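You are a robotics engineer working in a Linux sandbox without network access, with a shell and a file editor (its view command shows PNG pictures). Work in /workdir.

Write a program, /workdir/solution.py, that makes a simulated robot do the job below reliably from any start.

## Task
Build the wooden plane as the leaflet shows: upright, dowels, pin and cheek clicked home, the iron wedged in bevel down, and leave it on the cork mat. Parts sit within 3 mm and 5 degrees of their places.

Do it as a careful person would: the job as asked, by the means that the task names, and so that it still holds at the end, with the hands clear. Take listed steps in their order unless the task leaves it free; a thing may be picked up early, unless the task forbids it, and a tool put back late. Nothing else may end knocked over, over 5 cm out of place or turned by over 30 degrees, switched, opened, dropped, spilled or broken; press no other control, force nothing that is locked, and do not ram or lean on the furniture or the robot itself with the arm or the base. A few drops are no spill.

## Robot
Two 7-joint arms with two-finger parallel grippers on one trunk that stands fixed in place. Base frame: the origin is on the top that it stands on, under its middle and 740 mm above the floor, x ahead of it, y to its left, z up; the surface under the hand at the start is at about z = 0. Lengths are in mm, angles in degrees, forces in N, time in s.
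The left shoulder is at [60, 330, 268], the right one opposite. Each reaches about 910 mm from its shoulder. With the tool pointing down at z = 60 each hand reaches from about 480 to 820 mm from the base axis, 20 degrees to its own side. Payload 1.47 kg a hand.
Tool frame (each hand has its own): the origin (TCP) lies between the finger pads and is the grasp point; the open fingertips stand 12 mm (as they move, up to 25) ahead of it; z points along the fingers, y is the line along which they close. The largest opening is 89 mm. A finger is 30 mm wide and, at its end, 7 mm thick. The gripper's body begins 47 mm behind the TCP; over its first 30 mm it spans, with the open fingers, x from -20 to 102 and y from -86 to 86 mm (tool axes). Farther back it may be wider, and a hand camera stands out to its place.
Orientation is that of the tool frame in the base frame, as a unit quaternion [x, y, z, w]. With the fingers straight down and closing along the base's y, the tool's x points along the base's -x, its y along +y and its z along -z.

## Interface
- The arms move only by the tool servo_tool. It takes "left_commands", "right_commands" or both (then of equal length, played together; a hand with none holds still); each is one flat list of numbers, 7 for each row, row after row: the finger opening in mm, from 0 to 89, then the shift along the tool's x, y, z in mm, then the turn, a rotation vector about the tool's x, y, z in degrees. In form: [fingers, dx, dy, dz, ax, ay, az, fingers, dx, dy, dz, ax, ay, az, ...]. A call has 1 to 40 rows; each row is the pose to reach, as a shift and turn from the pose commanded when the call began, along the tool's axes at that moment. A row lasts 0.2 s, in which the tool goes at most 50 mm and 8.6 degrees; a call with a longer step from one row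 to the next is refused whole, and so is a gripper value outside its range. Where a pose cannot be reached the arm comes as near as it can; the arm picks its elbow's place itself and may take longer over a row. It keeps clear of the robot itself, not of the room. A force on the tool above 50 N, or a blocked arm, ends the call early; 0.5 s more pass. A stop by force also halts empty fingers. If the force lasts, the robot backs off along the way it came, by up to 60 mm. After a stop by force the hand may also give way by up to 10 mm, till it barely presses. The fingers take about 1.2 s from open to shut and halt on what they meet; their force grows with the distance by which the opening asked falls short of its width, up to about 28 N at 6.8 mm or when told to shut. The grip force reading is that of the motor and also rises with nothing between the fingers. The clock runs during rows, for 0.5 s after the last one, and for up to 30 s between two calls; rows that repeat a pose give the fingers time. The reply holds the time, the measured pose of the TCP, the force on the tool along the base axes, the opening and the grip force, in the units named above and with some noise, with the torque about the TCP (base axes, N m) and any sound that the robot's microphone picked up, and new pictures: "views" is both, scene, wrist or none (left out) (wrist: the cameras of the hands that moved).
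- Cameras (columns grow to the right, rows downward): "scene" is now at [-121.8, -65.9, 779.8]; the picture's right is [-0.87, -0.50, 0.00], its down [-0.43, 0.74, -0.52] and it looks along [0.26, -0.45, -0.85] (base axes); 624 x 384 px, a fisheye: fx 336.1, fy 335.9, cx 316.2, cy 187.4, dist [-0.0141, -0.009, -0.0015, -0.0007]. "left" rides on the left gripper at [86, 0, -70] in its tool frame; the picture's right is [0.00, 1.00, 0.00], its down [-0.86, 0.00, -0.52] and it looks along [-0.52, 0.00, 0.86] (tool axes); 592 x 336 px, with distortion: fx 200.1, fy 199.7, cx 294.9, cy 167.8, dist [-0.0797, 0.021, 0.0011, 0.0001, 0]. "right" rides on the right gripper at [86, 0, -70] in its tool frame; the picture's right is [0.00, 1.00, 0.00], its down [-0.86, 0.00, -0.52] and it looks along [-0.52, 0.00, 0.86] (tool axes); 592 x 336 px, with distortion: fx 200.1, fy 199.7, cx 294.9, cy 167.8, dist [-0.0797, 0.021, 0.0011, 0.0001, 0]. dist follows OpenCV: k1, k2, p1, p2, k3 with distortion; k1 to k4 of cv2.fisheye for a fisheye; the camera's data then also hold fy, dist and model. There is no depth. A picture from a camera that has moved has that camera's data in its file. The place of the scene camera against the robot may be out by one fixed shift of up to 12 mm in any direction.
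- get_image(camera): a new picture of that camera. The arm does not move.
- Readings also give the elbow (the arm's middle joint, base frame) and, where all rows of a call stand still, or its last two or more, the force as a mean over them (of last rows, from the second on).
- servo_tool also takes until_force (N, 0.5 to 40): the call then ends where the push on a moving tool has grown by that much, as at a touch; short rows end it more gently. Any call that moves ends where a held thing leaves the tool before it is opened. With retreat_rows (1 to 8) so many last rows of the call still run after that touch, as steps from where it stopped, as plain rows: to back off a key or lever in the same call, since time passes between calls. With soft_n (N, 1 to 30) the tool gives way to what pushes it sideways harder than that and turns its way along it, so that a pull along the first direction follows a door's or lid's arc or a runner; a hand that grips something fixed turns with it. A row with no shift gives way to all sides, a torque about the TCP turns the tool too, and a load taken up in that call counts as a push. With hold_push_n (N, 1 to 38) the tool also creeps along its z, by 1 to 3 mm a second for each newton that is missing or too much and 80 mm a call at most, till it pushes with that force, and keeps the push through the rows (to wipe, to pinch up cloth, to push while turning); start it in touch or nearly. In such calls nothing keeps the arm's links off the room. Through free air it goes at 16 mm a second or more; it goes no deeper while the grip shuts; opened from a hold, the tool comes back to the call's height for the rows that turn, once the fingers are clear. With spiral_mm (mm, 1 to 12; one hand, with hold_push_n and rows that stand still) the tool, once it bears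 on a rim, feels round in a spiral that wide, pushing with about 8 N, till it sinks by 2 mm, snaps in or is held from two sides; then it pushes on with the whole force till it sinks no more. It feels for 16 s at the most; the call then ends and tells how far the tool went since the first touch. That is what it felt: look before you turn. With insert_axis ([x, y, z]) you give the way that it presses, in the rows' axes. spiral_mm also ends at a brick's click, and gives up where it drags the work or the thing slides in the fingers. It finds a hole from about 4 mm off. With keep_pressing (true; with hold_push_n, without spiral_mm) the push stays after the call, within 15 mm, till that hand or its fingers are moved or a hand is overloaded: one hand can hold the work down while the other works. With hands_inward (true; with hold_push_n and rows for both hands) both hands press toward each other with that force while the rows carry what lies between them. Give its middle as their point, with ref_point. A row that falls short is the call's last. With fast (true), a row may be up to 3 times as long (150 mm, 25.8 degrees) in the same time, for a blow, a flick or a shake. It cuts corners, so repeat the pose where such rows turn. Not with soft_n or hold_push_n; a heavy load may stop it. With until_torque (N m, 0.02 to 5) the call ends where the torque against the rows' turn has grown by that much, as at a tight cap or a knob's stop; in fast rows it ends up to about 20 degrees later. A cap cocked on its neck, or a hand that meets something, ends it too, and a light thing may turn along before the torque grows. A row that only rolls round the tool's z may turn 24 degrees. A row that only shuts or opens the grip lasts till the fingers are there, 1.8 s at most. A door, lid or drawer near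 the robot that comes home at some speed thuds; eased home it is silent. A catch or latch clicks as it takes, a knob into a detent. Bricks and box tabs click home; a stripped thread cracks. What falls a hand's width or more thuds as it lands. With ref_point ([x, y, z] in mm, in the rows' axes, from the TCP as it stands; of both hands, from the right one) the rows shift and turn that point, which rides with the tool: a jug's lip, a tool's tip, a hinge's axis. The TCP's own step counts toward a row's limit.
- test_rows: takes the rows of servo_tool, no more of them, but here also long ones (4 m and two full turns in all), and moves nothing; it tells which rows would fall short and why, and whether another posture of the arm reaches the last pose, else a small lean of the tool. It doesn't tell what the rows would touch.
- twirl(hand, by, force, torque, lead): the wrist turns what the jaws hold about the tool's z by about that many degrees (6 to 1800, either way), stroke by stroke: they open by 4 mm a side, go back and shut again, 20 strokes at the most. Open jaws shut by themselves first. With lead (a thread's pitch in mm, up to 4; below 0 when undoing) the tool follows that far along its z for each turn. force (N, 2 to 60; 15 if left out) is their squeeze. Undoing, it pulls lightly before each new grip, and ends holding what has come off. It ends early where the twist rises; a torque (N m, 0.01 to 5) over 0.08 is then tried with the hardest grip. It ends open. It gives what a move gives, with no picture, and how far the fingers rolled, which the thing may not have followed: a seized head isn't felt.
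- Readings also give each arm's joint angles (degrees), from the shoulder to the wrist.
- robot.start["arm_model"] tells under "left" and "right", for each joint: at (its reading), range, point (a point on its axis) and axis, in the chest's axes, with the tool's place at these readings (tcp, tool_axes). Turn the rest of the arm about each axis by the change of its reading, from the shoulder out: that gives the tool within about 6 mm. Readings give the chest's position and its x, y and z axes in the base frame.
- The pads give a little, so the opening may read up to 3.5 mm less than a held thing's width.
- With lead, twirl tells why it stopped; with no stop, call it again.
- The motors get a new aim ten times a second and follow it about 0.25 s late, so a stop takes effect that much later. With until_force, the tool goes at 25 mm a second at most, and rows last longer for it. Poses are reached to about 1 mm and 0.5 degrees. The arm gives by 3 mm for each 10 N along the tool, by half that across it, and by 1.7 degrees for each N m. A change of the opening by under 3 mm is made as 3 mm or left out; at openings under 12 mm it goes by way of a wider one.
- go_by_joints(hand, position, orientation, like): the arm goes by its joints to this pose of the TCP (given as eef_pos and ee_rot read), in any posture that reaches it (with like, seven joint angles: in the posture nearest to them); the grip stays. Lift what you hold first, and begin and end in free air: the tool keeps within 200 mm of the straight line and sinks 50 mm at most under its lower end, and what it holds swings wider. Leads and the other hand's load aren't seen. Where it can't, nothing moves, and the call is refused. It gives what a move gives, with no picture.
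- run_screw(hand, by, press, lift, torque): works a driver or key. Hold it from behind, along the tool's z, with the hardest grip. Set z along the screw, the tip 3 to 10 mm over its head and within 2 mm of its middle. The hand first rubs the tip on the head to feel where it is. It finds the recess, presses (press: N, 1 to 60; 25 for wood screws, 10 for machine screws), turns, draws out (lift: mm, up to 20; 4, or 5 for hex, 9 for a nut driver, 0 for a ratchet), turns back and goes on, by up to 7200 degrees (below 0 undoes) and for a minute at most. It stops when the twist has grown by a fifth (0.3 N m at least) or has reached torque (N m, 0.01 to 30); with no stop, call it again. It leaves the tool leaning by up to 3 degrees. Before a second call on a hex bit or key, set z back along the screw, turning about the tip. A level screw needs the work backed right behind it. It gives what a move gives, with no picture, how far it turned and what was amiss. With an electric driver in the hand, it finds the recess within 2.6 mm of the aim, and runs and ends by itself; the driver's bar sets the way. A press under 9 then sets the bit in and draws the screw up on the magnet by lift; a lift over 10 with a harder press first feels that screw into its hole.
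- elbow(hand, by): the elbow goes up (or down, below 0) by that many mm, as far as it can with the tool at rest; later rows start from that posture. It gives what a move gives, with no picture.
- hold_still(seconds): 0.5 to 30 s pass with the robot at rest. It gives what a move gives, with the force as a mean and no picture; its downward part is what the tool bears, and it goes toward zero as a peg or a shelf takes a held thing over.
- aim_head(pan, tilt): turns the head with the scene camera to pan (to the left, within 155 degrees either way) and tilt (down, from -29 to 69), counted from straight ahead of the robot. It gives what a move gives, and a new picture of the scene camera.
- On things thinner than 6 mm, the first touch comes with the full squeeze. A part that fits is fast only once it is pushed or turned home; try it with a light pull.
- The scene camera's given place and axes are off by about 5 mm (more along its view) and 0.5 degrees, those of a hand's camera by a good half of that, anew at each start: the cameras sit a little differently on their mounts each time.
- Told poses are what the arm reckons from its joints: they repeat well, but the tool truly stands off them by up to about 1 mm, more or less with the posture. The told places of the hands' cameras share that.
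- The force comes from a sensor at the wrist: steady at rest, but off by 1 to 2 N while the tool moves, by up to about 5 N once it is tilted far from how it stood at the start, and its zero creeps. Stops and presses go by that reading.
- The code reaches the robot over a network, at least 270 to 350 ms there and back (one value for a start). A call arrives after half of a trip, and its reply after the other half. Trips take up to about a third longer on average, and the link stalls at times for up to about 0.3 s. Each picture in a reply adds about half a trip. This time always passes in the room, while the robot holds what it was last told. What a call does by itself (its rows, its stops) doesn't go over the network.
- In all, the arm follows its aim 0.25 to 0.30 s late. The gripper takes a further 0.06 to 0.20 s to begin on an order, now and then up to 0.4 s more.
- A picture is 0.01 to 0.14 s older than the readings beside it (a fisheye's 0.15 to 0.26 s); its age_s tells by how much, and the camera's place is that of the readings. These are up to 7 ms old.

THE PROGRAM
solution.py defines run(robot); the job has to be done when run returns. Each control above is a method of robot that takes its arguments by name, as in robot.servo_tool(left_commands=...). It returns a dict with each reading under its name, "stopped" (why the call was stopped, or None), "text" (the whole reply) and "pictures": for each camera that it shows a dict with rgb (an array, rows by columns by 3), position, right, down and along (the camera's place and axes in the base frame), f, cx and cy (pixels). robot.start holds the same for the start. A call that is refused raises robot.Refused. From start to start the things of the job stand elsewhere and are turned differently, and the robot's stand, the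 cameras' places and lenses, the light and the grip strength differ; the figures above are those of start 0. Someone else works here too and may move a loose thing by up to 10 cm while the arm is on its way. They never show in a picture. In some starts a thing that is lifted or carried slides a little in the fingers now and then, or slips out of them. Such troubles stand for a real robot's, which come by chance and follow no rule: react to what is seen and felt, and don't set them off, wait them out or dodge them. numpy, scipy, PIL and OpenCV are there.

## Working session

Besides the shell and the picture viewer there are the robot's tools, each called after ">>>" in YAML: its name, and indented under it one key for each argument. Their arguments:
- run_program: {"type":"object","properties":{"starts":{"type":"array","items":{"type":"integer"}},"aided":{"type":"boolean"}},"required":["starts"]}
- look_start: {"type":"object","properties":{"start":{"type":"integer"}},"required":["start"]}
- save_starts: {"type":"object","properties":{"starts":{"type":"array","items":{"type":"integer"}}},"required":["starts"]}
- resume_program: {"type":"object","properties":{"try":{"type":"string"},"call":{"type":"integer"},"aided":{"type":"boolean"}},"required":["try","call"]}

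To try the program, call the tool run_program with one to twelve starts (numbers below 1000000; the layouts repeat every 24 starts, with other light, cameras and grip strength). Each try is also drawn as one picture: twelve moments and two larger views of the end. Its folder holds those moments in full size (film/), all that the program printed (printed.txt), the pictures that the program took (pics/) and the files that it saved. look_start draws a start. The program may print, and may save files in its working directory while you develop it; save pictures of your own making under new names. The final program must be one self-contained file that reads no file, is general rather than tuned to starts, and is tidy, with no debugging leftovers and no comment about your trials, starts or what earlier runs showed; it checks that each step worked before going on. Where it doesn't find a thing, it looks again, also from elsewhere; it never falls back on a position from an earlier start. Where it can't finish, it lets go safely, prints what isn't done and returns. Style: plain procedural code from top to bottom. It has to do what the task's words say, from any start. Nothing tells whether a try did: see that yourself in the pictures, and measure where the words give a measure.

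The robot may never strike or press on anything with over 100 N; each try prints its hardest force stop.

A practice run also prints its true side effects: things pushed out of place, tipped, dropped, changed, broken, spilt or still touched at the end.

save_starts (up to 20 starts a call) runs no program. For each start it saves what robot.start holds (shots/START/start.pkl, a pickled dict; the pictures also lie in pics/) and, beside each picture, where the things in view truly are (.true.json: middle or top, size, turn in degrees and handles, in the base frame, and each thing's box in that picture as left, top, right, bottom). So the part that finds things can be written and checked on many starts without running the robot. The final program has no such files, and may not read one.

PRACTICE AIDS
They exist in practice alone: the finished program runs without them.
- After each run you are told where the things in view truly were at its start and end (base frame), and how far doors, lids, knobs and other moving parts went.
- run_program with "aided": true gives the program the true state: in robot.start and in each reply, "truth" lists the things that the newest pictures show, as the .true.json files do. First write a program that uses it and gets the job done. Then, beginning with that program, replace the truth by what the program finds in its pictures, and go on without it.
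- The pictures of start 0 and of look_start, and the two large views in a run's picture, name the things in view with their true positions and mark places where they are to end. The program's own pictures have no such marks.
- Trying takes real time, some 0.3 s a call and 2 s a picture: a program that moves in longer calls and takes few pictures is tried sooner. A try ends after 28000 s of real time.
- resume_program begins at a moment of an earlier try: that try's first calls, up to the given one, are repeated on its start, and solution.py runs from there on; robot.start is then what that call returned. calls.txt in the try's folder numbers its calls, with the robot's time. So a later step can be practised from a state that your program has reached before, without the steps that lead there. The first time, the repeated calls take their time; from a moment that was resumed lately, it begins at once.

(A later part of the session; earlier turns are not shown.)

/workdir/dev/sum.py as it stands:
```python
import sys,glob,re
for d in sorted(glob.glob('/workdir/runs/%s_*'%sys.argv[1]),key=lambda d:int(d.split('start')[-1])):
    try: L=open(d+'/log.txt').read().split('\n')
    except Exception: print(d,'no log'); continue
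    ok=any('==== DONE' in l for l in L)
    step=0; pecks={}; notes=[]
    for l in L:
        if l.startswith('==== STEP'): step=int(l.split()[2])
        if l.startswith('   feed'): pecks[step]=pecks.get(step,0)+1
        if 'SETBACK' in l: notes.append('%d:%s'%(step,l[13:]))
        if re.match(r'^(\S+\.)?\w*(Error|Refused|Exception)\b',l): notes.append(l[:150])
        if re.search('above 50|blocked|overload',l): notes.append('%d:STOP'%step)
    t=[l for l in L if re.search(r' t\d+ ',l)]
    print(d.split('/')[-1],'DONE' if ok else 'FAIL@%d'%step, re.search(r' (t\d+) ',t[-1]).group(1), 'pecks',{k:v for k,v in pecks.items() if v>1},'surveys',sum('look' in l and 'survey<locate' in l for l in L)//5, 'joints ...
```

>>> run_program:
  starts: [36,37,38,39,40,41,42,43,44,45,46,47]
  aided: true

```text
start 36: the program ran to its end; ended at 1579 s after 798 calls; force stops 0; side effects: none; picture: runs/046_start36/film.png
truly, at the start (base frame, mm): cork mat top [165.0, -330.0, 4.0], turned -90.0 degrees; cherry plane cheek middle [200.0, -341.0, 9.0], turned -84.0 degrees; heel block middle [159.0, -123.0, 20.0], turned -84.0 degrees; toe block middle [1.0, -148.0, 20.0], turned -110.0 degrees; thick plane iron middle [225.0, -541.0, 18.0], turned -73.0 degrees; plane wedge middle [159.0, -562.0, 21.0], turned -73.0 degrees; plane dowel middle [239.0, -72.0, 36.0], turned -93.0 degrees; plane dowel middle [236.0, -140.0, 36.0], turned -93.0 degrees; plane dowel middle [234.0, -174.0, 36.0], turned -93.0 degrees; brass cross pin middle [237.0, -106.0, 36.0], turned -93.0 degrees; walnut plane cheek middle [21.0, -584.0, 5.0], turned -76.0 degrees; wooden plane leaflet middle [461.0, -220.0, 133.0], turned -77.0 degrees; dowel block middle [237.0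, -106.0, 12.0], turned -93.0 degrees; raised panel middle [225.0, 108.0, 9.0], turned -90.0 degrees; ribbed rest middle [192.0, -551.0, 8.0], turned -73.0 degrees; raised panel middle [225.0, 200.0, 9.0], turned -90.0 degrees
truly, at the end (base frame, mm): cork mat top [165.0, -330.0, 4.0], turned -90.0 degrees; cherry plane cheek middle [266.0, -330.0, 9.0], turned -89.0 degrees; heel block middle [265.0, -292.0, 33.0], turned -89.0 degrees; toe block middle [266.0, -391.0, 33.0], turned -91.0 degrees; thick plane iron middle [226.0, -541.0, 18.0], turned -73.0 degrees; plane wedge middle [159.0, -562.0, 21.0], turned -73.0 degrees; plane dowel middle [263.0, -258.0, 35.0], turned -89.0 degrees; plane dowel middle [255.0, -304.0, 35.0], turned -89.0 degrees; plane dowel middle [254.0, -384.0, 35.0], turned 90.0 degrees; plane dowel middle [270.0, -406.0, 35.0], turned 91.0 degrees; brass cross pin middle [274.0, -336.0, 35.0], turned -90.0 degrees; walnut plane cheek middle [253.0, -518.0, 21.0], turned -79.0 degrees; ribbed rest middle [192.0, -551.0, 8.0], turned -73.0 degrees; wooden plane leaflet middle [461.0, -220.0, 133.0], turned -77.0 degrees; dowel block middle [237.0, -106.0, 12.0], turned -93.0 degrees; panelled door leaflet middle [479.0, 420.0, 133.0], turned -90.0 degrees

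start 37: the program ran to its end; ended at 763 s after 404 calls; force stops 0; side effects: none; picture: runs/046_start37/film.png
truly, at the start (base frame, mm): cork mat top [165.0, -330.0, 4.0], turned -90.0 degrees; cherry plane cheek middle [201.0, -338.0, 9.0], turned -90.0 degrees; heel block middle [191.0, -128.0, 20.0], turned -91.0 degrees; toe block middle [88.0, -105.0, 20.0], turned -75.0 degrees; thick plane iron middle [277.0, -573.0, 18.0], turned -111.0 degrees; plane wedge middle [212.0, -548.0, 21.0], turned -111.0 degrees; plane dowel middle [263.0, -23.0, 36.0], turned -84.0 degrees; plane dowel middle [266.0, -57.0, 36.0], turned -84.0 degrees; plane dowel middle [273.0, -125.0, 36.0], turned -84.0 degrees; plane dowel middle [276.0, -158.0, 36.0], turned -84.0 degrees; brass cross pin middle [270.0, -91.0, 36.0], turned -84.0 degrees; walnut plane cheek middle [4.0, -565.0, 5.0], turned -102.0 degrees; wooden plane leaflet middle [475.0, -253.0, 133.0], turned -90.0 degrees; dowel block middle [270.0, -91.0, 12.0], turned -84.0 degrees; ribbed rest middle [245.0, -561.0, 8.0], turned -111.0 degrees; raised panel middle [225.0, 108.0, 9.0], turned -90.0 degrees
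truly, at the end (base frame, mm): cork mat top [165.0, -330.0, 4.0], turned -90.0 degrees; cherry plane cheek middle [276.0, -335.0, 30.0], turned -90.0 degrees; heel block middle [252.0, -297.0, 30.0], turned -90.0 degrees; toe block middle [252.0, -396.0, 30.0], turned -90.0 degrees; thick plane iron middle [252.0, -314.0, 47.0], turned -90.0 degrees; plane wedge middle [252.0, -322.0, 49.0], turned -90.0 degrees; plane dowel middle [251.0, -263.0, 28.0], turned -90.0 degrees; plane dowel middle [250.0, -309.0, 20.0], turned -90.0 degrees; plane dowel middle [250.0, -389.0, 18.0], turned -90.0 degrees; plane dowel middle [250.0, -411.0, 34.0], turned -90.0 degrees; brass cross pin middle [250.0, -341.0, 39.0], turned -90.0 degrees; walnut plane cheek middle [227.0, -335.0, 30.0], turned -90.0 degrees; wooden plane leaflet middle [475.0, -253.0, 133.0], turned -90.0 degrees; ribbed rest middle [242.0, -559.0, 8.0], turned -111.0 degrees; dowel block middle [270.0, -91.0, 12.0], turned -84.0 degrees; panelled door leaflet middle [479.0, 420.0, 133.0], turned -90.0 degrees

start 38: the program ran to its end; ended at 711 s after 366 calls; force stops 0; side effects: none; picture: runs/046_start38/film.png
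truly, at the start (base frame, mm): cork mat top [165.0, -330.0, 4.0], turned -90.0 degrees; cherry plane cheek middle [187.0, -329.0, 9.0], turned -98.0 degrees; heel block middle [166.0, -74.0, 20.0], turned -69.0 degrees; toe block middle [31.0, -143.0, 20.0], turned -113.0 degrees; thick plane iron middle [219.0, -569.0, 18.0], turned -86.0 degrees; plane wedge middle [149.0, -574.0, 21.0], turned -86.0 degrees; plane dowel middle [253.0, -39.0, 36.0], turned -73.0 degrees; plane dowel middle [263.0, -71.0, 36.0], turned -73.0 degrees; plane dowel middle [283.0, -136.0, 36.0], turned -73.0 degrees; plane dowel middle [293.0, -169.0, 36.0], turned -73.0 degrees; brass cross pin middle [273.0, -104.0, 36.0], turned -73.0 degrees; walnut plane cheek middle [38.0, -569.0, 5.0], turned -100.0 degrees; wooden plane leaflet middle [448.0, -228.0, 133.0], turned -88.0 degrees; dowel block middle [273.0, -104.0, 12.0], turned -73.0 degrees; ribbed rest middle [184.0, -571.0, 8.0], turned -86.0 degrees; raised panel middle [225.0, 108.0, 9.0], turned -90.0 degrees
truly, at the end (base frame, mm): cork mat top [165.0, -330.0, 4.0], turned -90.0 degrees; cherry plane cheek middle [276.0, -334.0, 30.0], turned -91.0 degrees; heel block middle [251.0, -296.0, 30.0], turned -91.0 degrees; toe block middle [250.0, -396.0, 30.0], turned -91.0 degrees; thick plane iron middle [251.0, -314.0, 47.0], turned -91.0 degrees; plane wedge middle [251.0, -321.0, 50.0], turned -91.0 degrees; brass cross pin middle [249.0, -341.0, 39.0], turned -90.0 degrees; walnut plane cheek middle [226.0, -334.0, 30.0], turned -91.0 degrees; wooden plane leaflet middle [448.0, -228.0, 133.0], turned -88.0 degrees; dowel block middle [273.0, -104.0, 12.0], turned -73.0 degrees; ribbed rest middle [184.0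, -571.0, 8.0], turned -86.0 degrees; panelled door leaflet middle [479.0, 420.0, 133.0], turned -90.0 degrees; raised panel middle [225.0, 200.0, 9.0], turned -90.0 degrees; raised panel middle [225.0, 108.0, 9.0], turned -90.0 degrees

start 39: the program ran to its end; ended at 756 s after 392 calls; force stops 0; side effects: none; picture: runs/046_start39/film.png
truly, at the start (base frame, mm): cork mat top [165.0, -330.0, 4.0], turned -90.0 degrees; cherry plane cheek middle [216.0, -337.0, 9.0], turned -91.0 degrees; heel block middle [156.0, -82.0, 20.0], turned -100.0 degrees; toe block middle [48.0, -126.0, 20.0], turned -64.0 degrees; thick plane iron middle [233.0, -602.0, 18.0], turned -119.0 degrees; plane wedge middle [171.0, -568.0, 21.0], turned -119.0 degrees; plane dowel middle [255.0, -1.0, 36.0], turned -90.0 degrees; plane dowel middle [255.0, -35.0, 36.0], turned -90.0 degrees; plane dowel middle [255.0, -103.0, 36.0], turned -90.0 degrees; plane dowel middle [255.0, -137.0, 36.0], turned -90.0 degrees; brass cross pin middle [255.0, -69.0, 36.0], turned -90.0 degrees; walnut plane cheek middle [-9.0, -564.0, 5.0], turned -86.0 degrees; ribbed rest middle [202.0, -585.0, 8.0], turned -119.0 degrees; dowel block middle [255.0, -69.0, 12.0], turned -90.0 degrees; wooden plane leaflet middle [468.0, -262.0, 133.0], turned -87.0 degrees; raised panel middle [225.0, 108.0, 9.0], turned -90.0 degrees
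truly, at the end (base frame, mm): cork mat top [165.0, -330.0, 4.0], turned -90.0 degrees; cherry plane cheek middle [278.0, -336.0, 30.0], turned -90.0 degrees; heel block middle [253.0, -297.0, 30.0], turned -90.0 degrees; toe block middle [253.0, -397.0, 30.0], turned -90.0 degrees; thick plane iron middle [252.0, -315.0, 47.0], turned -90.0 degrees; plane wedge middle [254.0, -323.0, 50.0], turned -90.0 degrees; plane dowel middle [252.0, -263.0, 28.0], turned -90.0 degrees; plane dowel middle [252.0, -309.0, 20.0], turned -90.0 degrees; plane dowel middle [251.0, -389.0, 18.0], turned -90.0 degrees; plane dowel middle [251.0, -411.0, 34.0], turned -90.0 degrees; brass cross pin middle [251.0, -342.0, 39.0], turned -90.0 degrees; walnut plane cheek middle [228.0, -335.0, 30.0], turned -90.0 degrees; wooden plane leaflet middle [468.0, -262.0, 133.0], turned -87.0 degrees; dowel block middle [255.0, -69.0, 12.0], turned -90.0 degrees; ribbed rest middle [202.0, -585.0, 8.0], turned -119.0 degrees; panelled door leaflet middle [479.0, 420.0, 133.0], turned -90.0 degrees

start 40: the program ran to its end; ended at 740 s after 378 calls; force stops 0; side effects: wp wedge is still touched; picture: runs/046_start40/film.png
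truly, at the start (base frame, mm): cork mat top [165.0, -330.0, 4.0], turned -90.0 degrees; cherry plane cheek middle [213.0, -336.0, 9.0], turned -95.0 degrees; heel block middle [172.0, -92.0, 20.0], turned -78.0 degrees; toe block middle [39.0, -109.0, 20.0], turned -115.0 degrees; plane wedge middle [163.0, -598.0, 21.0], turned -70.0 degrees; plane dowel middle [261.0, -15.0, 36.0], turned -87.0 degrees; plane dowel middle [263.0, -49.0, 36.0], turned -87.0 degrees; plane dowel middle [267.0, -117.0, 36.0], turned -87.0 degrees; plane dowel middle [269.0, -151.0, 36.0], turned -87.0 degrees; brass cross pin middle [265.0, -83.0, 36.0], turned -87.0 degrees; walnut plane cheek middle [8.0, -561.0, 5.0], turned -79.0 degrees; wooden plane leaflet middle [444.0, -347.0, 133.0], turned -85.0 degrees; dowel block middle [265.0, -83.0, 12.0], turned -87.0 degrees; raised panel middle [225.0, 108.0, 9.0], turned -90.0 degrees; ribbed rest middle [196.0, -587.0, 8.0], turned -70.0 degrees; raised panel middle [225.0, 200.0, 9.0], turned -90.0 degrees
truly, at the end (base frame, mm): cherry plane cheek middle [278.0, -333.0, 30.0], turned -90.0 degrees; heel block middle [253.0, -295.0, 30.0], turned -90.0 degrees; toe block middle [253.0, -395.0, 30.0], turned -90.0 degrees; thick plane iron middle [252.0, -315.0, 45.0], turned -90.0 degrees; plane wedge middle [260.0, -295.0, 143.0], turned -88.0 degrees; plane dowel middle [251.0, -261.0, 28.0], turned -90.0 degrees; plane dowel middle [252.0, -307.0, 20.0], turned -90.0 degrees; plane dowel middle [252.0, -387.0, 18.0], turned -90.0 degrees; plane dowel middle [252.0, -409.0, 34.0], turned -90.0 degrees; brass cross pin middle [252.0, -340.0, 39.0], turned -90.0 degrees; walnut plane cheek middle [228.0, -333.0, 30.0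], turned -90.0 degrees; wooden plane leaflet middle [444.0, -347.0, 133.0], turned -85.0 degrees; dowel block middle [264.0, -83.0, 12.0], turned -86.0 degrees; ribbed rest middle [196.0, -587.0, 8.0], turned -70.0 degrees; panelled door leaflet middle [479.0, 420.0, 133.0], turned -90.0 degrees; raised panel middle [225.0, 200.0, 9.0], turned -90.0 degrees

start 41: the program ran to its end; ended at 779 s after 399 calls; force stops 0; side effects: none; picture: runs/046_start41/film.png
truly, at the start (base frame, mm): cork mat top [165.0, -330.0, 4.0], turned -90.0 degrees; cherry plane cheek middle [176.0, -333.0, 9.0], turned -91.0 degrees; heel block middle [151.0, -97.0, 20.0], turned -85.0 degrees; toe block middle [50.0, -145.0, 20.0], turned -71.0 degrees; thick plane iron middle [254.0, -583.0, 18.0], turned -86.0 degrees; plane wedge middle [184.0, -587.0, 21.0], turned -86.0 degrees; plane dowel middle [290.0, -5.0, 36.0], turned -94.0 degrees; plane dowel middle [288.0, -39.0, 36.0], turned -94.0 degrees; plane dowel middle [283.0, -106.0, 36.0], turned -94.0 degrees; plane dowel middle [281.0, -140.0, 36.0], turned -94.0 degrees; brass cross pin middle [286.0, -73.0, 36.0], turned -94.0 degrees; walnut plane cheek middle [95.0, -604.0, 5.0], turned -90.0 degrees; dowel block middle [286.0, -73.0, 12.0], turned -94.0 degrees; ribbed rest middle [219.0, -585.0, 8.0], turned -86.0 degrees; raised panel middle [225.0, 108.0, 9.0], turned -90.0 degrees; wooden plane leaflet middle [465.0, -400.0, 133.0], turned -105.0 degrees
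truly, at the end (base frame, mm): cork mat top [165.0, -330.0, 4.0], turned -90.0 degrees; cherry plane cheek middle [277.0, -338.0, 30.0], turned -90.0 degrees; heel block middle [252.0, -300.0, 30.0], turned -90.0 degrees; toe block middle [252.0, -399.0, 30.0], turned -90.0 degrees; thick plane iron middle [252.0, -318.0, 47.0], turned -90.0 degrees; plane wedge middle [253.0, -325.0, 50.0], turned -89.0 degrees; plane dowel middle [250.0, -266.0, 28.0], turned -90.0 degrees; plane dowel middle [251.0, -312.0, 20.0], turned -90.0 degrees; plane dowel middle [251.0, -392.0, 18.0], turned -90.0 degrees; plane dowel middle [251.0, -414.0, 34.0], turned -90.0 degrees; brass cross pin middle [251.0, -345.0, 39.0], turned -90.0 degrees; walnut plane cheek middle [228.0, -338.0, 30.0], turned -90.0 degrees; wooden plane leaflet middle [465.0, -400.0, 133.0], turned -105.0 degrees; dowel block middle [285.0, -73.0, 12.0], turned -94.0 degrees; ribbed rest middle [219.0, -585.0, 8.0], turned -86.0 degrees; panelled door leaflet middle [479.0, 420.0, 133.0], turned -90.0 degrees

start 42: the program ran to its end; ended at 740 s after 372 calls; force stops 0; side effects: none; picture: runs/046_start42/film.png
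truly, at the start (base frame, mm): cork mat top [165.0, -330.0, 4.0], turned -90.0 degrees; cherry plane cheek middle [217.0, -320.0, 9.0], turned -86.0 degrees; heel block middle [145.0, -77.0, 20.0], turned -97.0 degrees; toe block middle [4.0, -153.0, 20.0], turned -106.0 degrees; thick plane iron middle [266.0, -576.0, 18.0], turned -67.0 degrees; plane wedge middle [202.0, -604.0, 21.0], turned -67.0 degrees; plane dowel middle [238.0, -40.0, 36.0], turned -83.0 degrees; plane dowel middle [242.0, -74.0, 36.0], turned -83.0 degrees; plane dowel middle [250.0, -141.0, 36.0], turned -83.0 degrees; plane dowel middle [255.0, -175.0, 36.0], turned -83.0 degrees; brass cross pin middle [246.0, -107.0, 36.0], turned -83.0 degrees; walnut plane cheek middle [64.0, -616.0, 5.0], turned -72.0 degrees; wooden plane leaflet middle [476.0, -197.0, 133.0], turned -87.0 degrees; ribbed rest middle [234.0, -590.0, 8.0], turned -67.0 degrees; dowel block middle [246.0, -107.0, 12.0], turned -83.0 degrees; raised panel middle [225.0, 108.0, 9.0], turned -90.0 degrees
truly, at the end (base frame, mm): cork mat top [165.0, -330.0, 4.0], turned -90.0 degrees; cherry plane cheek middle [275.0, -334.0, 30.0], turned -90.0 degrees; heel block middle [250.0, -296.0, 30.0], turned -90.0 degrees; toe block middle [251.0, -395.0, 30.0], turned -90.0 degrees; thick plane iron middle [250.0, -314.0, 47.0], turned -90.0 degrees; plane wedge middle [251.0, -322.0, 49.0], turned -90.0 degrees; brass cross pin middle [249.0, -341.0, 39.0], turned -90.0 degrees; walnut plane cheek middle [226.0, -334.0, 30.0], turned -90.0 degrees; wooden plane leaflet middle [476.0, -197.0, 133.0], turned -87.0 degrees; dowel block middle [245.0, -108.0, 12.0], turned -82.0 degrees; ribbed rest middle [234.0,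 -590.0, 8.0], turned -67.0 degrees; panelled door leaflet middle [479.0, 420.0, 133.0], turned -90.0 degrees; raised panel middle [225.0, 200.0, 9.0], turned -90.0 degrees; raised panel middle [225.0, 108.0, 9.0], turned -90.0 degrees

start 43: the program ran to its end; ended at 901 s after 475 calls; force stops 0; side effects: none; picture: runs/046_start43/film.png
truly, at the start (base frame, mm): cork mat top [165.0, -330.0, 4.0], turned -90.0 degrees; cherry plane cheek middle [204.0, -331.0, 9.0], turned -103.0 degrees; heel block middle [175.0, -110.0, 20.0], turned -68.0 degrees; toe block middle [57.0, -132.0, 20.0], turned -83.0 degrees; thick plane iron middle [267.0, -596.0, 18.0], turned -93.0 degrees; plane wedge middle [197.0, -593.0, 21.0], turned -93.0 degrees; plane dowel middle [269.0, -34.0, 36.0], turned -88.0 degrees; plane dowel middle [271.0, -68.0, 36.0], turned -88.0 degrees; plane dowel middle [273.0, -136.0, 36.0], turned -88.0 degrees; plane dowel middle [274.0, -170.0, 36.0], turned -88.0 degrees; brass cross pin middle [272.0, -102.0, 36.0], turned -88.0 degrees; walnut plane cheek middle [90.0, -577.0, 5.0], turned -83.0 degrees; ribbed rest middle [232.0, -595.0, 8.0], turned -93.0 degrees; dowel block middle [272.0, -102.0, 12.0], turned -88.0 degrees; wooden plane leaflet middle [456.0, -329.0, 133.0], turned -101.0 degrees; raised panel middle [225.0, 108.0, 9.0], turned -90.0 degrees
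truly, at the end (base frame, mm): cork mat top [165.0, -330.0, 4.0], turned -90.0 degrees; cherry plane cheek middle [277.0, -334.0, 30.0], turned -90.0 degrees; heel block middle [252.0, -296.0, 30.0], turned -90.0 degrees; toe block middle [253.0, -395.0, 30.0], turned -90.0 degrees; thick plane iron middle [251.0, -314.0, 47.0], turned -89.0 degrees; plane wedge middle [252.0, -322.0, 50.0], turned -89.0 degrees; brass cross pin middle [251.0, -341.0, 39.0], turned -89.0 degrees; walnut plane cheek middle [228.0, -335.0, 30.0], turned -90.0 degrees; wooden plane leaflet middle [456.0, -329.0, 133.0], turned -101.0 degrees; dowel block middle [272.0, -102.0, 12.0], turned -88.0 degrees; ribbed rest middle [232.0, -595.0, 8.0], turned -93.0 degrees; panelled door leaflet middle [479.0, 420.0, 133.0], turned -90.0 degrees; raised panel middle [225.0, 200.0, 9.0], turned -90.0 degrees; raised panel middle [225.0, 108.0, 9.0], turned -90.0 degrees

start 44: the program ran to its end; ended at 828 s after 431 calls; force stops 0; side effects: none; picture: runs/046_start44/film.png
truly, at the start (base frame, mm): cork mat top [165.0, -330.0, 4.0], turned -90.0 degrees; cherry plane cheek middle [223.0, -337.0, 9.0], turned -90.0 degrees; heel block middle [142.0, -88.0, 20.0], turned -80.0 degrees; toe block middle [46.0, -113.0, 20.0], turned -73.0 degrees; thick plane iron middle [240.0, -545.0, 18.0], turned -69.0 degrees; plane wedge middle [175.0, -570.0, 21.0], turned -69.0 degrees; plane dowel middle [234.0, -93.0, 36.0], turned -81.0 degrees; plane dowel middle [239.0, -126.0, 36.0], turned -81.0 degrees; brass cross pin middle [228.0, -59.0, 36.0], turned -81.0 degrees; walnut plane cheek middle [6.0, -558.0, 5.0], turned -103.0 degrees; dowel block middle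 [228.0, -59.0, 12.0], turned -81.0 degrees; ribbed rest middle [208.0, -557.0, 8.0], turned -69.0 degrees; raised panel middle [225.0, 108.0, 9.0], turned -90.0 degrees; wooden plane leaflet middle [467.0, -374.0, 133.0], turned -106.0 degrees; raised panel middle [225.0, 200.0, 9.0], turned -90.0 degrees; turned door knob middle [65.0, 86.0, 32.0], turned -90.0 degrees
truly, at the end (base frame, mm): cork mat top [165.0, -330.0, 4.0], turned -90.0 degrees; cherry plane cheek middle [276.0, -336.0, 30.0], turned -91.0 degrees; heel block middle [251.0, -298.0, 30.0], turned -91.0 degrees; toe block middle [250.0, -397.0, 30.0], turned -91.0 degrees; thick plane iron middle [250.0, -316.0, 47.0], turned -91.0 degrees; plane wedge middle [251.0, -323.0, 50.0], turned -90.0 degrees; plane dowel middle [249.0, -390.0, 18.0], turned -91.0 degrees; plane dowel middle [249.0, -412.0, 34.0], turned -91.0 degrees; brass cross pin middle [249.0, -343.0, 39.0], turned -91.0 degrees; walnut plane cheek middle [226.0, -336.0, 30.0], turned -91.0 degrees; wooden plane leaflet middle [467.0, -374.0, 133.0], turned -106.0 degrees; ribbed rest middle [207.0, -557.0, 8.0], turned -69.0 degrees; dowel block middle [226.0, -59.0, 12.0], turned -81.0 degrees; panelled door leaflet middle [479.0, 420.0, 133.0], turned -90.0 degrees; raised panel middle [225.0, 200.0, 9.0], turned -90.0 degrees; raised panel middle [225.0, 108.0, 9.0], turned -90.0 degrees

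start 45: the program ran to its end; ended at 847 s after 426 calls; force stops 0; side effects: none; picture: runs/046_start45/film.png
truly, at the start (base frame, mm): cork mat top [165.0, -330.0, 4.0], turned -90.0 degrees; cherry plane cheek middle [178.0, -329.0, 9.0], turned -92.0 degrees; heel block middle [197.0, -131.0, 20.0], turned -91.0 degrees; toe block middle [70.0, -97.0, 20.0], turned -102.0 degrees; thick plane iron middle [254.0, -536.0, 18.0], turned -66.0 degrees; plane wedge middle [190.0, -565.0, 21.0], turned -66.0 degrees; plane dowel middle [265.0, -35.0, 36.0], turned -86.0 degrees; plane dowel middle [267.0, -69.0, 36.0], turned -86.0 degrees; plane dowel middle [272.0, -137.0, 36.0], turned -86.0 degrees; plane dowel middle [274.0, -171.0, 36.0], turned -86.0 degrees; brass cross pin middle [270.0, -103.0, 36.0], turned -86.0 degrees; walnut plane cheek middle [10.0, -573.0, 5.0], turned -98.0 degrees; ribbed rest middle [222.0, -551.0, 8.0], turned -66.0 degrees; dowel block middle [270.0, -103.0, 12.0], turned -86.0 degrees; wooden plane leaflet middle [433.0, -317.0, 133.0], turned -91.0 degrees; raised panel middle [225.0, 108.0, 9.0], turned -90.0 degrees
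truly, at the end (base frame, mm): cork mat top [165.0, -330.0, 4.0], turned -90.0 degrees; cherry plane cheek middle [277.0, -337.0, 30.0], turned -90.0 degrees; heel block middle [253.0, -299.0, 30.0], turned -90.0 degrees; toe block middle [253.0, -398.0, 30.0], turned -90.0 degrees; thick plane iron middle [253.0, -317.0, 47.0], turned -90.0 degrees; plane wedge middle [254.0, -324.0, 50.0], turned -90.0 degrees; brass cross pin middle [251.0, -344.0, 39.0], turned -90.0 degrees; walnut plane cheek middle [228.0, -338.0, 30.0], turned -90.0 degrees; wooden plane leaflet middle [433.0, -317.0, 133.0], turned -91.0 degrees; dowel block middle [270.0, -104.0, 12.0], turned -86.0 degrees; ribbed rest middle [222.0, -551.0, 8.0], turned -66.0 degrees; panelled door leaflet middle [479.0, 420.0, 133.0], turned -90.0 degrees; raised panel middle [225.0, 200.0, 9.0], turned -90.0 degrees; raised panel middle [225.0, 108.0, 9.0], turned -90.0 degrees

start 46: the program ran to its end; ended at 734 s after 367 calls; force stops 0; side effects: none; picture: runs/046_start46/film.png
truly, at the start (base frame, mm): cork mat top [165.0, -330.0, 4.0], turned -90.0 degrees; cherry plane cheek middle [187.0, -323.0, 9.0], turned -98.0 degrees; heel block middle [150.0, -118.0, 20.0], turned -75.0 degrees; toe block middle [20.0, -103.0, 20.0], turned -91.0 degrees; thick plane iron middle [231.0, -547.0, 18.0], turned -92.0 degrees; plane wedge middle [161.0, -545.0, 21.0], turned -92.0 degrees; plane dowel middle [258.0, -78.0, 36.0], turned -90.0 degrees; plane dowel middle [259.0, -146.0, 36.0], turned -90.0 degrees; plane dowel middle [259.0, -180.0, 36.0], turned -90.0 degrees; brass cross pin middle [258.0, -112.0, 36.0], turned -90.0 degrees; walnut plane cheek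 middle [41.0, -612.0, 5.0], turned -85.0 degrees; wooden plane leaflet middle [451.0, -292.0, 133.0], turned -96.0 degrees; dowel block middle [258.0, -112.0, 12.0], turned -90.0 degrees; ribbed rest middle [196.0, -546.0, 8.0], turned -92.0 degrees; raised panel middle [225.0, 108.0, 9.0], turned -90.0 degrees; raised panel middle [225.0, 200.0, 9.0], turned -90.0 degrees
truly, at the end (base frame, mm): cork mat top [165.0, -330.0, 4.0], turned -90.0 degrees; cherry plane cheek middle [278.0, -335.0, 30.0], turned -90.0 degrees; heel block middle [253.0, -297.0, 30.0], turned -90.0 degrees; toe block middle [253.0, -396.0, 30.0], turned -90.0 degrees; thick plane iron middle [253.0, -315.0, 47.0], turned -90.0 degrees; plane wedge middle [253.0, -322.0, 50.0], turned -90.0 degrees; brass cross pin middle [252.0, -342.0, 39.0], turned -90.0 degrees; walnut plane cheek middle [228.0, -335.0, 30.0], turned -90.0 degrees; wooden plane leaflet middle [451.0, -292.0, 133.0], turned -96.0 degrees; dowel block middle [259.0, -112.0, 12.0], turned -90.0 degrees; ribbed rest middle [196.0, -546.0, 8.0], turned -92.0 degrees; panelled door leaflet middle [479.0, 420.0, 133.0], turned -90.0 degrees; raised panel middle [225.0, 200.0, 9.0], turned -90.0 degrees; raised panel middle [225.0, 108.0, 9.0], turned -90.0 degrees

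start 47: the program ran to its end; ended at 842 s after 404 calls; force stops 0; side effects: none; picture: runs/046_start47/film.png
truly, at the start (base frame, mm): cork mat top [165.0, -330.0, 4.0], turned -90.0 degrees; cherry plane cheek middle [206.0, -334.0, 9.0], turned -70.0 degrees; heel block middle [174.0, -80.0, 20.0], turned -57.0 degrees; toe block middle [5.0, -154.0, 20.0], turned -85.0 degrees; thick plane iron middle [278.0, -521.0, 18.0], turned -78.0 degrees; plane wedge middle [209.0, -536.0, 21.0], turned -78.0 degrees; plane dowel middle [266.0, -28.0, 36.0], turned -90.0 degrees; plane dowel middle [266.0, -62.0, 36.0], turned -90.0 degrees; plane dowel middle [265.0, -130.0, 36.0], turned -90.0 degrees; plane dowel middle [265.0, -164.0, 36.0], turned -90.0 degrees; brass cross pin middle [265.0, -96.0, 36.0], turned -90.0 degrees; walnut plane cheek middle [88.0, -603.0, 5.0], turned -82.0 degrees; wooden plane leaflet middle [418.0, -220.0, 133.0], turned -87.0 degrees; dowel block middle [265.0, -96.0, 12.0], turned -90.0 degrees; raised panel middle [225.0, 108.0, 9.0], turned -90.0 degrees; ribbed rest middle [243.0, -529.0, 8.0], turned -78.0 degrees
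truly, at the end (base frame, mm): cork mat top [165.0, -330.0, 4.0], turned -90.0 degrees; cherry plane cheek middle [277.0, -331.0, 30.0], turned -90.0 degrees; heel block middle [252.0, -293.0, 30.0], turned -90.0 degrees; toe block middle [253.0, -392.0, 30.0], turned -90.0 degrees; thick plane iron middle [252.0, -310.0, 47.0], turned -90.0 degrees; plane wedge middle [253.0, -318.0, 50.0], turned -90.0 degrees; plane dowel middle [251.0, -259.0, 28.0], turned 90.0 degrees; plane dowel middle [251.0, -305.0, 20.0], turned 90.0 degrees; plane dowel middle [251.0, -385.0, 18.0], turned -90.0 degrees; plane dowel middle [251.0, -407.0, 34.0], turned 90.0 degrees; brass cross pin middle [251.0, -337.0, 39.0], turned -90.0 degrees; walnut plane cheek middle [228.0, -331.0, 30.0], turned -90.0 degrees; wooden plane leaflet middle [418.0, -220.0, 133.0], turned -87.0 degrees; ribbed rest middle [244.0, -529.0, 8.0], turned -78.0 degrees; dowel block middle [266.0, -96.0, 12.0], turned -90.0 degrees; panelled door leaflet middle [479.0, 420.0, 133.0], turned -90.0 degrees
```

```bash
cd /workdir; python dev/sum.py 046 | cut -c1-600
```

```text
046_start36 FAIL@9 t1577 pecks {7: 2, 8: 3} surveys 0 joints 5 ['7:the part has slid in the fingers', '8:the part has slid in the fingers', '8:the part has slid in the fingers', '8:the part slipped out of the fingers', '9:the part slipped out of the fingers', '9:the walnut was not found within reach', '9:the walnut was not found within reach', '9:the walnut was not found within reach', '9:the walnut was not found within reach']
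046_start37 DONE t762 pecks {2: 2, 4: 2, 5: 6, 6: 6, 9: 3} surveys 0 joints 2 
046_start38 DONE t710 pecks {3: 2} surveys 0 joints 0 
046_start39 DONE t756 pecks {4: 7, 5: 2, 8: 6, 9: 5} surveys 0 joints 0 
046_start40 FAIL@14 t739 pecks {5: 2, 7: 2, 8: 6} surveys 0 joints 0 ['14:the arm did not get over the body', '14:the hand was kept from a pose', '14:the hand was kept from a pose', '14:the hand was kept from a pose', '14:the hand was kept from a pose']
046_start41 DONE t778 pecks {9: 2, 13: 3} surveys 0 joints 0 ['13:the part has slid in the fingers']
046_start42 DONE t739 pecks {13: 2} surveys 0 joints 0 
046_start43 DONE t901 pecks {9: 5} surveys 0 joints 0 ['1:the part slipped out of the fingers', '7:the fingers met something on their way down', '13:the part has slid in the fingers', '13:the part has slid in the fingers']
046_start44 DONE t828 pecks {} surveys 0 joints 3 ['7:the part slipped out of the fingers', '14:the arm did not get over the body']
046_start45 DONE t846 pecks {3: 2, 7: 5, 9: 2} surveys 0 joints 2 ['1:the fingers met something on their way down']
046_start46 DONE t733 pecks {2: 2} surveys 0 joints 0 
046_start47 DONE t841 pecks {5: 2, 9: 16} surveys 0 joints 0 
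```

```bash
cd /workdir && awk '/==== STEP 14/{f=1} f' runs/046_start40/log.txt | grep -v "survey<" | cut -c1-330 | head -40; echo; awk '/==== STEP 14/{f=1} f' runs/046_start44/log.txt | grep -v "survey<" | cut -c1-330 | sed -n '8,32p'
```

```text
==== STEP 14 drive in the wedge
   costs [0.]
349 travel<hover_over<search  t701 [252.3, -313.6, 136.0] F [1.2, -0.2, -0.1] w 88.8 q -5 -49 47 168 2 66 112  
   look 54 search<locate
   spot upright [ 252.56 -335.36    4.  ] -90.01 share 0.42
   found upright [ 252.56 -335.36    4.  ] -90.01 ERR [-0.94 -2.37] -0.0
   costs [ 7.76  3.98 13.51  4.73]
353 test right hand would fall short: row 1 (row 1: joint 2, 4 at its end (1 is at the shoulder); short by 40.0 mm and 137.0 degrees; another posture of the arm reaches the last pose)
354 travel<hover_over<search  t709 [153.5, -570.2, 122.0] F [0.1, 0.1, 0.2] w 88.8 q -83 -36 17 166 13 49 169  
   look 55 search<locate
   spot wedge [ 162.64 -598.74   16.  ] -70.39 share 0.93
   found wedge [ 162.64 -598.74   16.  ] -70.39 ERR [-0.36 -0.74] -0.4
357 move<grasp<fit_blade  t712 [152.7, -570.7, 96.7] F [0.3, -0.1, 0.0] w 54.0 q -88 -32 23 168 18 43 168  
358 feel<grasp<fit_blade {'until_force': 8} t717 [153.0, -571.3, 41.9] F [-0.2, -0.3, 0.8] w 54.0 q -90 -18 26 171 18 26 169  
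359 set_fingers<grasp<fit_blade  t719 [153.1, -571.4, 42.1] F [-0.2, -0.4, 0.9] w 38.1 q -90 -18 26 171 18 26 169  
360 move<fit_blade  t720 [153.6, -572.3, 52.7] F [0.2, 0.4, 0.2] w 38.1 q -89 -21 26 170 18 30 169  
361 move<fit_blade  t723 [153.3, -571.8, 148.3] F [0.1, -0.1, 0.3] w 38.1 q -88 -40 20 163 16 56 168  
362 travel<fit_blade  t727 [259.6, -288.0, 175.3] F [0.1, 0.1, 0.1] w 38.1 q -111 -91 57 156 56 146 175  
363 go_by_joints REFUSED it found no way there; nothing moved
364 take_posture<travel<fit_blade  t729 [259.9, -288.1, 175.2] F [0.2, 0.2, 0.4] w 38.1 q -111 -91 57 156 56 146 175  
==== SETBACK the arm did not get over the body
   look 56 run<<module>
   ALL cherry plane cheek [278.0, -333.0, 30.0] yaw -90 tilt 90 z [4.0, 56.0] | heel block [253.0, -295.0, 30.0] yaw -90 tilt 90 z [4.0, 56.0] | toe block [253.0, -395.0, 30.0] yaw -90 tilt 90 z [4.0, 56.0] | thick plane iron [252.0, -315.0, 45.0] yaw -90 tilt 43 z [1.0, 89.0] | plane wedge [260.0, -295.0, 142.0] yaw -88 tilt 48
== dump set14_0 after call 365
366 move<clear_hand  t730 [259.7, -288.0, 176.2] F [-0.2, -0.5, 0.6] w 38.1 q -111 -91 57 156 56 146 175  
367 move<clear_hand  t731 [259.8, -288.0, 176.1] F [0.1, -0.2, 0.6] w 38.1 q -111 -91 57 156 56 146 175  
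==== SETBACK the hand was kept from a pose
   look 57 run<<module>
   ALL cherry plane cheek [278.0, -333.0, 30.0] yaw -90 tilt 90 z [4.0, 56.0] | heel block [253.0, -295.0, 30.0] yaw -90 tilt 90 z [4.0, 56.0] | toe block [253.0, -395.0, 30.0] yaw -90 tilt 90 z [4.0, 56.0] | thick plane iron [252.0, -315.0, 45.0] yaw -90 tilt 43 z [1.0, 89.0] | plane wedge [260.0, -295.0, 143.0] yaw -88 tilt 48
== dump set14_1 after call 368
369 move<clear_hand  t733 [259.8, -288.0, 176.1] F [0.0, -0.3, 0.7] w 38.1 q -111 -91 57 156 56 146 175  
370 move<clear_hand  t734 [259.8, -288.0, 176.1] F [0.1, -0.2, 0.5] w 38.1 q -111 -91 57 156 56 146 175  
==== SETBACK the hand was kept from a pose
   look 58 run<<module>
   ALL cherry plane cheek [278.0, -333.0, 30.0] yaw -90 tilt 90 z [4.0, 56.0] | heel block [253.0, -295.0, 30.0] yaw -90 tilt 90 z [4.0, 56.0] | toe block [253.0, -395.0, 30.0] yaw -90 tilt 90 z [4.0, 56.0] | thick plane iron [252.0, -315.0, 45.0] yaw -90 tilt 43 z [1.0, 89.0] | plane wedge [260.0, -295.0, 143.0] yaw -88 tilt 48
== dump set14_2 after call 371
372 move<clear_hand  t735 [259.8, -288.0, 176.1] F [-0.1, -0.4, 0.5] w 38.1 q -111 -91 57 156 56 146 175  
373 move<clear_hand  t736 [259.8, -288.0, 176.1] F [0.0, -0.4, 0.6] w 38.1 q -111 -91 57 156 56 146 175  
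==== SETBACK the hand was kept from a pose
   look 59 run<<module>

367 test right hand would fall short: row 1 (row 1: joint 2, 4 at its end (1 is at the shoulder); short by 40.0 mm and 137.0 degrees; another posture of the arm reaches the last pose)
368 travel<hover_over<search  t697 [163.2, -542.0, 121.2] F [-0.6, 0.1, 0.2] w 88.7 q -83 -44 22 169 19 53 164  
   look 58 search<locate
   spot wedge [ 174.23 -570.68   16.  ] -69.28 share 0.97
   found wedge [ 174.23 -570.68   16.  ] -69.28 ERR [-0.77 -0.68] -0.3
371 move<grasp<fit_blade  t700 [164.5, -543.1, 96.5] F [-1.1, 0.1, 0.1] w 54.1 q -88 -40 30 171 26 48 166  
372 feel<grasp<fit_blade {'until_force': 8} t705 [164.4, -543.3, 41.5] F [-0.6, 0.1, 0.4] w 54.1 q -92 -26 39 174 33 30 163  
373 set_fingers<grasp<fit_blade  t707 [164.4, -543.4, 41.7] F [-0.7, 0.0, 1.0] w 38.1 q -92 -26 39 174 33 30 163  
374 move<fit_blade  t708 [164.8, -544.5, 52.7] F [-0.7, 0.0, -0.1] w 38.1 q -92 -29 38 173 32 34 163  
375 move<fit_blade  t711 [164.3, -544.0, 147.5] F [-0.7, 0.0, 0.0] w 38.1 q -92 -49 29 166 24 61 164  
376 travel<fit_blade  t714 [259.8, -293.0, 174.0] F [-0.6, 0.1, 0.1] w 38.1 q -112 -93 57 155 56 146 174  
377 go_by_joints REFUSED it found no way there; nothing moved
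378 take_posture<travel<fit_blade  t716 [259.8, -293.1, 174.2] F [-0.7, 0.0, 0.1] w 38.1 q -112 -93 57 156 56 146 174  
==== SETBACK the arm did not get over the body
   look 59 run<<module>
   ALL cherry plane cheek [276.0, -332.0, 30.0] yaw -90 tilt 90 z [4.0, 56.0] | heel block [251.0, -294.0, 30.0] yaw -90 tilt 90 z [4.0, 56.0] | toe block [251.0, -394.0, 30.0] yaw -90 tilt 90 z [4.0, 56.0] | plane wedge [260.0, -301.0, 140.0] yaw -89 tilt 47 z [101.0, 180.0] | plane dowel [250.0, -386.0, 18.0] yaw -90 tilt 90 z
== dump set14_0 after call 379
380 move<clear_hand  t718 [259.6, -292.6, 175.9] F [-0.7, 0.1, 0.6] w 38.1 q -112 -92 56 155 55 146 174  
381 move<clear_hand  t719 [259.6, -294.0, 179.2] F [-0.8, 0.2, 0.1] w 38.1 q -112 -90 56 155 55 145 174  
382 travel<clear_hand  t722 [207.6, -507.1, 163.4] F [-0.7, 0.3, 0.2] w 38.1 q -132 -90 57 153 55 111 141  
383 take_posture<travel<clear_hand  t728 [163.3, -542.3, 125.9] F [-0.9, 0.2, 0.1] w 38.1 q -31 -49 -35 168 -31 59 -150  
384 take_posture<travel<clear_hand  t730 [164.0, -542.9, 125.4] F [-0.9, 0.2, 0.0] w 38.1 q -31 -49 -36 168 -31 59 -150  
385 move<clear_hand  t731 [163.3, -542.8, 70.0] F [-1.0, 0.0, 0.1] w 38.1 q -31 -37 -42 172 -37 43 -149  
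386 feel<clear_hand {'until_force': 5} t734 [163.8, -543.4, 41.7] F [-0.7, -0.2, 0.9] w 38.1 q -29 -28 -46 173 -39 32 -148 TOUCH 
387 release<clear_hand  t736 [163.7, -543.3, 41.8] F [-0.7, 0.0, 0.7] w 38.1 q -29 -28 -46 173 -39 32 -148  
```

```bash
cd /workdir && awk '/==== STEP 7/{f=1} f' runs/046_start36/log.txt | grep -E "====|WATCH|feed \[|ALL|DROPPED|found|seat" | cut -c1-420 | head -60
```

```text
==== STEP 7 fit the heel block
   found heel [ 136.34 -162.65    0.  ] -84.61 ERR [-0.29  0.12] -0.6
   found body [ 238.01 -331.1     4.  ] -90.54 ERR [0.01 0.65] -0.5
   found heel [ 136.35 -162.92    0.  ] -84.58 ERR [-0.31 -0.13] -0.6
   WATCH heel block [264.0, -292.0, 95.0] rel [ -0.5 -21.6 -31.4] yaw -91 tilt 2 z [73.0, 117.0]
   feed [0. 0. 0.] depth -5.9
==== SETBACK the part has slid in the fingers
   ALL cherry plane cheek [264.0, -332.0, 9.0] yaw -90 tilt 0 z [4.0, 13.0] | heel block [265.0, -292.0, 83.0] yaw -91 tilt 2 z [61.0, 105.0] | plane dowel [262.0, -260.0, 35.0] yaw -90 tilt 0 z [7.0, 62.0]
   found heel [ 137.44 -162.      0.  ] -85.06 ERR [ 0.12 -0.4 ] -0.1
   found body [ 238.11 -331.43    4.  ] -90.51 ERR [0.11 0.34] -0.5
   found heel [ 137.7  -162.46    0.  ] -84.84 ERR [ 0.22 -0.77] 0.2
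   WATCH heel block [264.0, -293.0, 100.0] rel [  0.1 -21.5 -26.4] yaw -90 tilt 0 z [80.0, 120.0]
   feed [0. 0. 0.] depth 3.9
   seat -0.0
   WATCH 
==== STEP 8 fit the toe block
   found toe [ -1.77 -81.49   0.  ] -110.66 ERR [-0.15 -0.21] -0.7
   found body [ 238.52 -329.53    4.  ] -90.82 ERR [0.52 0.1 ] -0.8
   found toe [ -1.76 -81.55   0.  ] -110.73 ERR [-0.22 -0.27] -0.7
   found toe [ -1.89 -81.49   0.  ] -110.57 ERR [-0.16 -0.21] -0.6
   WATCH toe block [264.0, -390.0, 97.0] rel [ -0.1  -2.  -27.8] yaw -90 tilt 4 z [74.0, 119.0]
   feed [0. 0. 0.] depth -4.7
==== SETBACK the part has slid in the fingers
   ALL cherry plane cheek [264.0, -330.0, 9.0] yaw -90 tilt 0 z [4.0, 13.0] | heel block [264.0, -292.0, 33.0] yaw -90 tilt 0 z [13.0, 53.0] | toe block [264.0, -391.0, 84.0] yaw -90 tilt 4 z [61.0, 106.0] | plane dowel [254.0, -304.0, 35.0] yaw -90 tilt 0 z [7.0, 62.0]
   found toe [ -2.85 -83.29   0.  ] -110.10 ERR [ 0.42 -0.98] -0.1
   found body [ 238.64 -329.86    4.  ] -90.74 ERR [ 0.64 -0.19] -0.7
   found toe [ -2.8  -83.08   0.  ] -110.33 ERR [ 0.22 -0.78] -0.3
   found toe [ -2.44 -83.29   0.  ] -110.38 ERR [ 0.52 -1.  ] -0.4
   WATCH toe block [264.0, -390.0, 95.0] rel [ -0.3  -3.5 -28.9] yaw -90 tilt 6 z [72.0, 119.0]
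==== SETBACK the part has slid in the fingers
   ALL cherry plane cheek [264.0, -330.0, 9.0] yaw -90 tilt 0 z [4.0, 13.0] | heel block [264.0, -292.0, 33.0] yaw -90 tilt 0 z [13.0, 53.0] | toe block [265.0, -390.0, 84.0] yaw -90 tilt 6 z [61.0, 107.0] | plane dowel [262.0, -258.0, 35.0] yaw -90 tilt 0 z [7.0, 62.0] | plane dowel [254.0, -304.0, 35.0] yaw -90 tilt 0 z [7.0, 62.0]
   found toe [ -2.38 -86.5    0.  ] -110.78 ERR [ 0.11 -0.23] -0.8
   found body [ 238.89 -329.95    4.  ] -90.71 ERR [ 0.89 -0.27] -0.7
   found toe [ -2.28 -86.66   0.  ] -110.85 ERR [ 0.12 -0.38] -0.9
   DROPPED [   1.6 -149.7  119.8]
==== SETBACK the part slipped out of the fingers
   ALL toe block [-26.0, -128.0, 20.0] yaw -81 tilt 0 z [0.0, 40.0]
   found toe [-59.86 -71.74   0.  ] -81.41 ERR [ 1.04 -0.67] -0.4
   found toe [-60.21 -71.88   0.  ] -81.31 ERR [ 0.79 -0.75] -0.3
   found body [ 238.82 -329.26    4.  ] -90.60 ERR [0.82 0.47] -0.6
   found toe [-60.4  -71.99   0.  ] -81.12 ERR [ 0.78 -0.74] -0.1
   WATCH toe block [264.0, -390.0, 100.0] rel [  0.2  -3.1 -23.8] yaw -91 tilt 0 z [80.0, 120.0]
   feed [0. 0. 0.] depth 1.8
   feed [0. 0. 0.] depth 4.2
   seat -0.1
   WATCH 
==== STEP 9 put on the walnut cheek
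434 go_by_joints REFUSED it found no way there; nothing moved
   found walnut [  -3.36 -589.73    0.  ] -76.83 ERR [0.96 0.2 ] -0.8
   found walnut [  -3.62 -590.02    0.  ] -76.82 ERR [ 0.7  -0.09] -0.8
   found body [ 239.63 -330.09    4.  ] -89.79 ERR [-0.37  0.01] -0.8
   found walnut [  -3.52 -589.9     0.  ] -76.85 ERR [0.8  0.02] -0.8
   DROPPED [ 253.  -499.   102.7]
==== SETBACK the part slipped out of the fingers
   ALL toe block [266.0, -391.0, 33.0] yaw -91 tilt 0 z [13.0, 53.0] | thick plane iron [226.0, -541.0, 18.0] yaw -73 tilt 0 z [16.0, 20.0] | plane wedge [159.0, -562.0, 21.0] yaw -73 tilt 5 z [8.0, 35.0] | plane dowel [254.0, -384.0, 35.0] yaw 90 tilt 0 z [7.0, 62.0] | plane dowel [270.0, -406.0, 35.0] yaw 91 tilt 0 z [7.0, 62.0] | walnut plane cheek [253.0, -518.0, 21.0] yaw -79 tilt 14 z [8.0, 34.0]
==== SETBACK the walnut was not found within reach
   ALL toe block [266.0, -391.0, 33.0] yaw -91 tilt 0 z [13.0, 53.0] | thick plane iron [226.0, -541.0, 18.0] yaw -73 tilt 0 z [16.0, 20.0] | plane wedge [159.0, -562.0, 21.0] yaw -73 tilt 5 z [8.0, 35.0] | plane dowel [254.0, -384.0, 35.0] yaw 90 tilt 0 z [7.0, 62.0] | plane dowel [270.0, -406.0, 35.0] yaw 91 tilt 0 z [7.0, 62.0] | walnut plane cheek [253.0, -518.0, 21.0] yaw -79 tilt 14 z [8.0, 34.0]
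==== SETBACK the walnut was not found within reach
   ALL toe block [266.0, -391.0, 33.0] yaw -91 tilt 0 z [13.0, 53.0] | thick plane iron [226.0, -541.0, 18.0] yaw -73 tilt 0 z [16.0, 20.0] | plane wedge [159.0, -562.0, 21.0] yaw -73 tilt 5 z [8.0, 35.0] | plane dowel [254.0, -384.0, 35.0] yaw 90 tilt 0 z [7.0, 62.0] | plane dowel [270.0, -406.0, 35.0] yaw 91 tilt 0 z [7.0, 62.0] | walnut plane cheek [253.0, -518.0, 21.0] yaw -79 tilt 14 z [8.0, 34.0]
==== SETBACK the walnut was not found within reach
```

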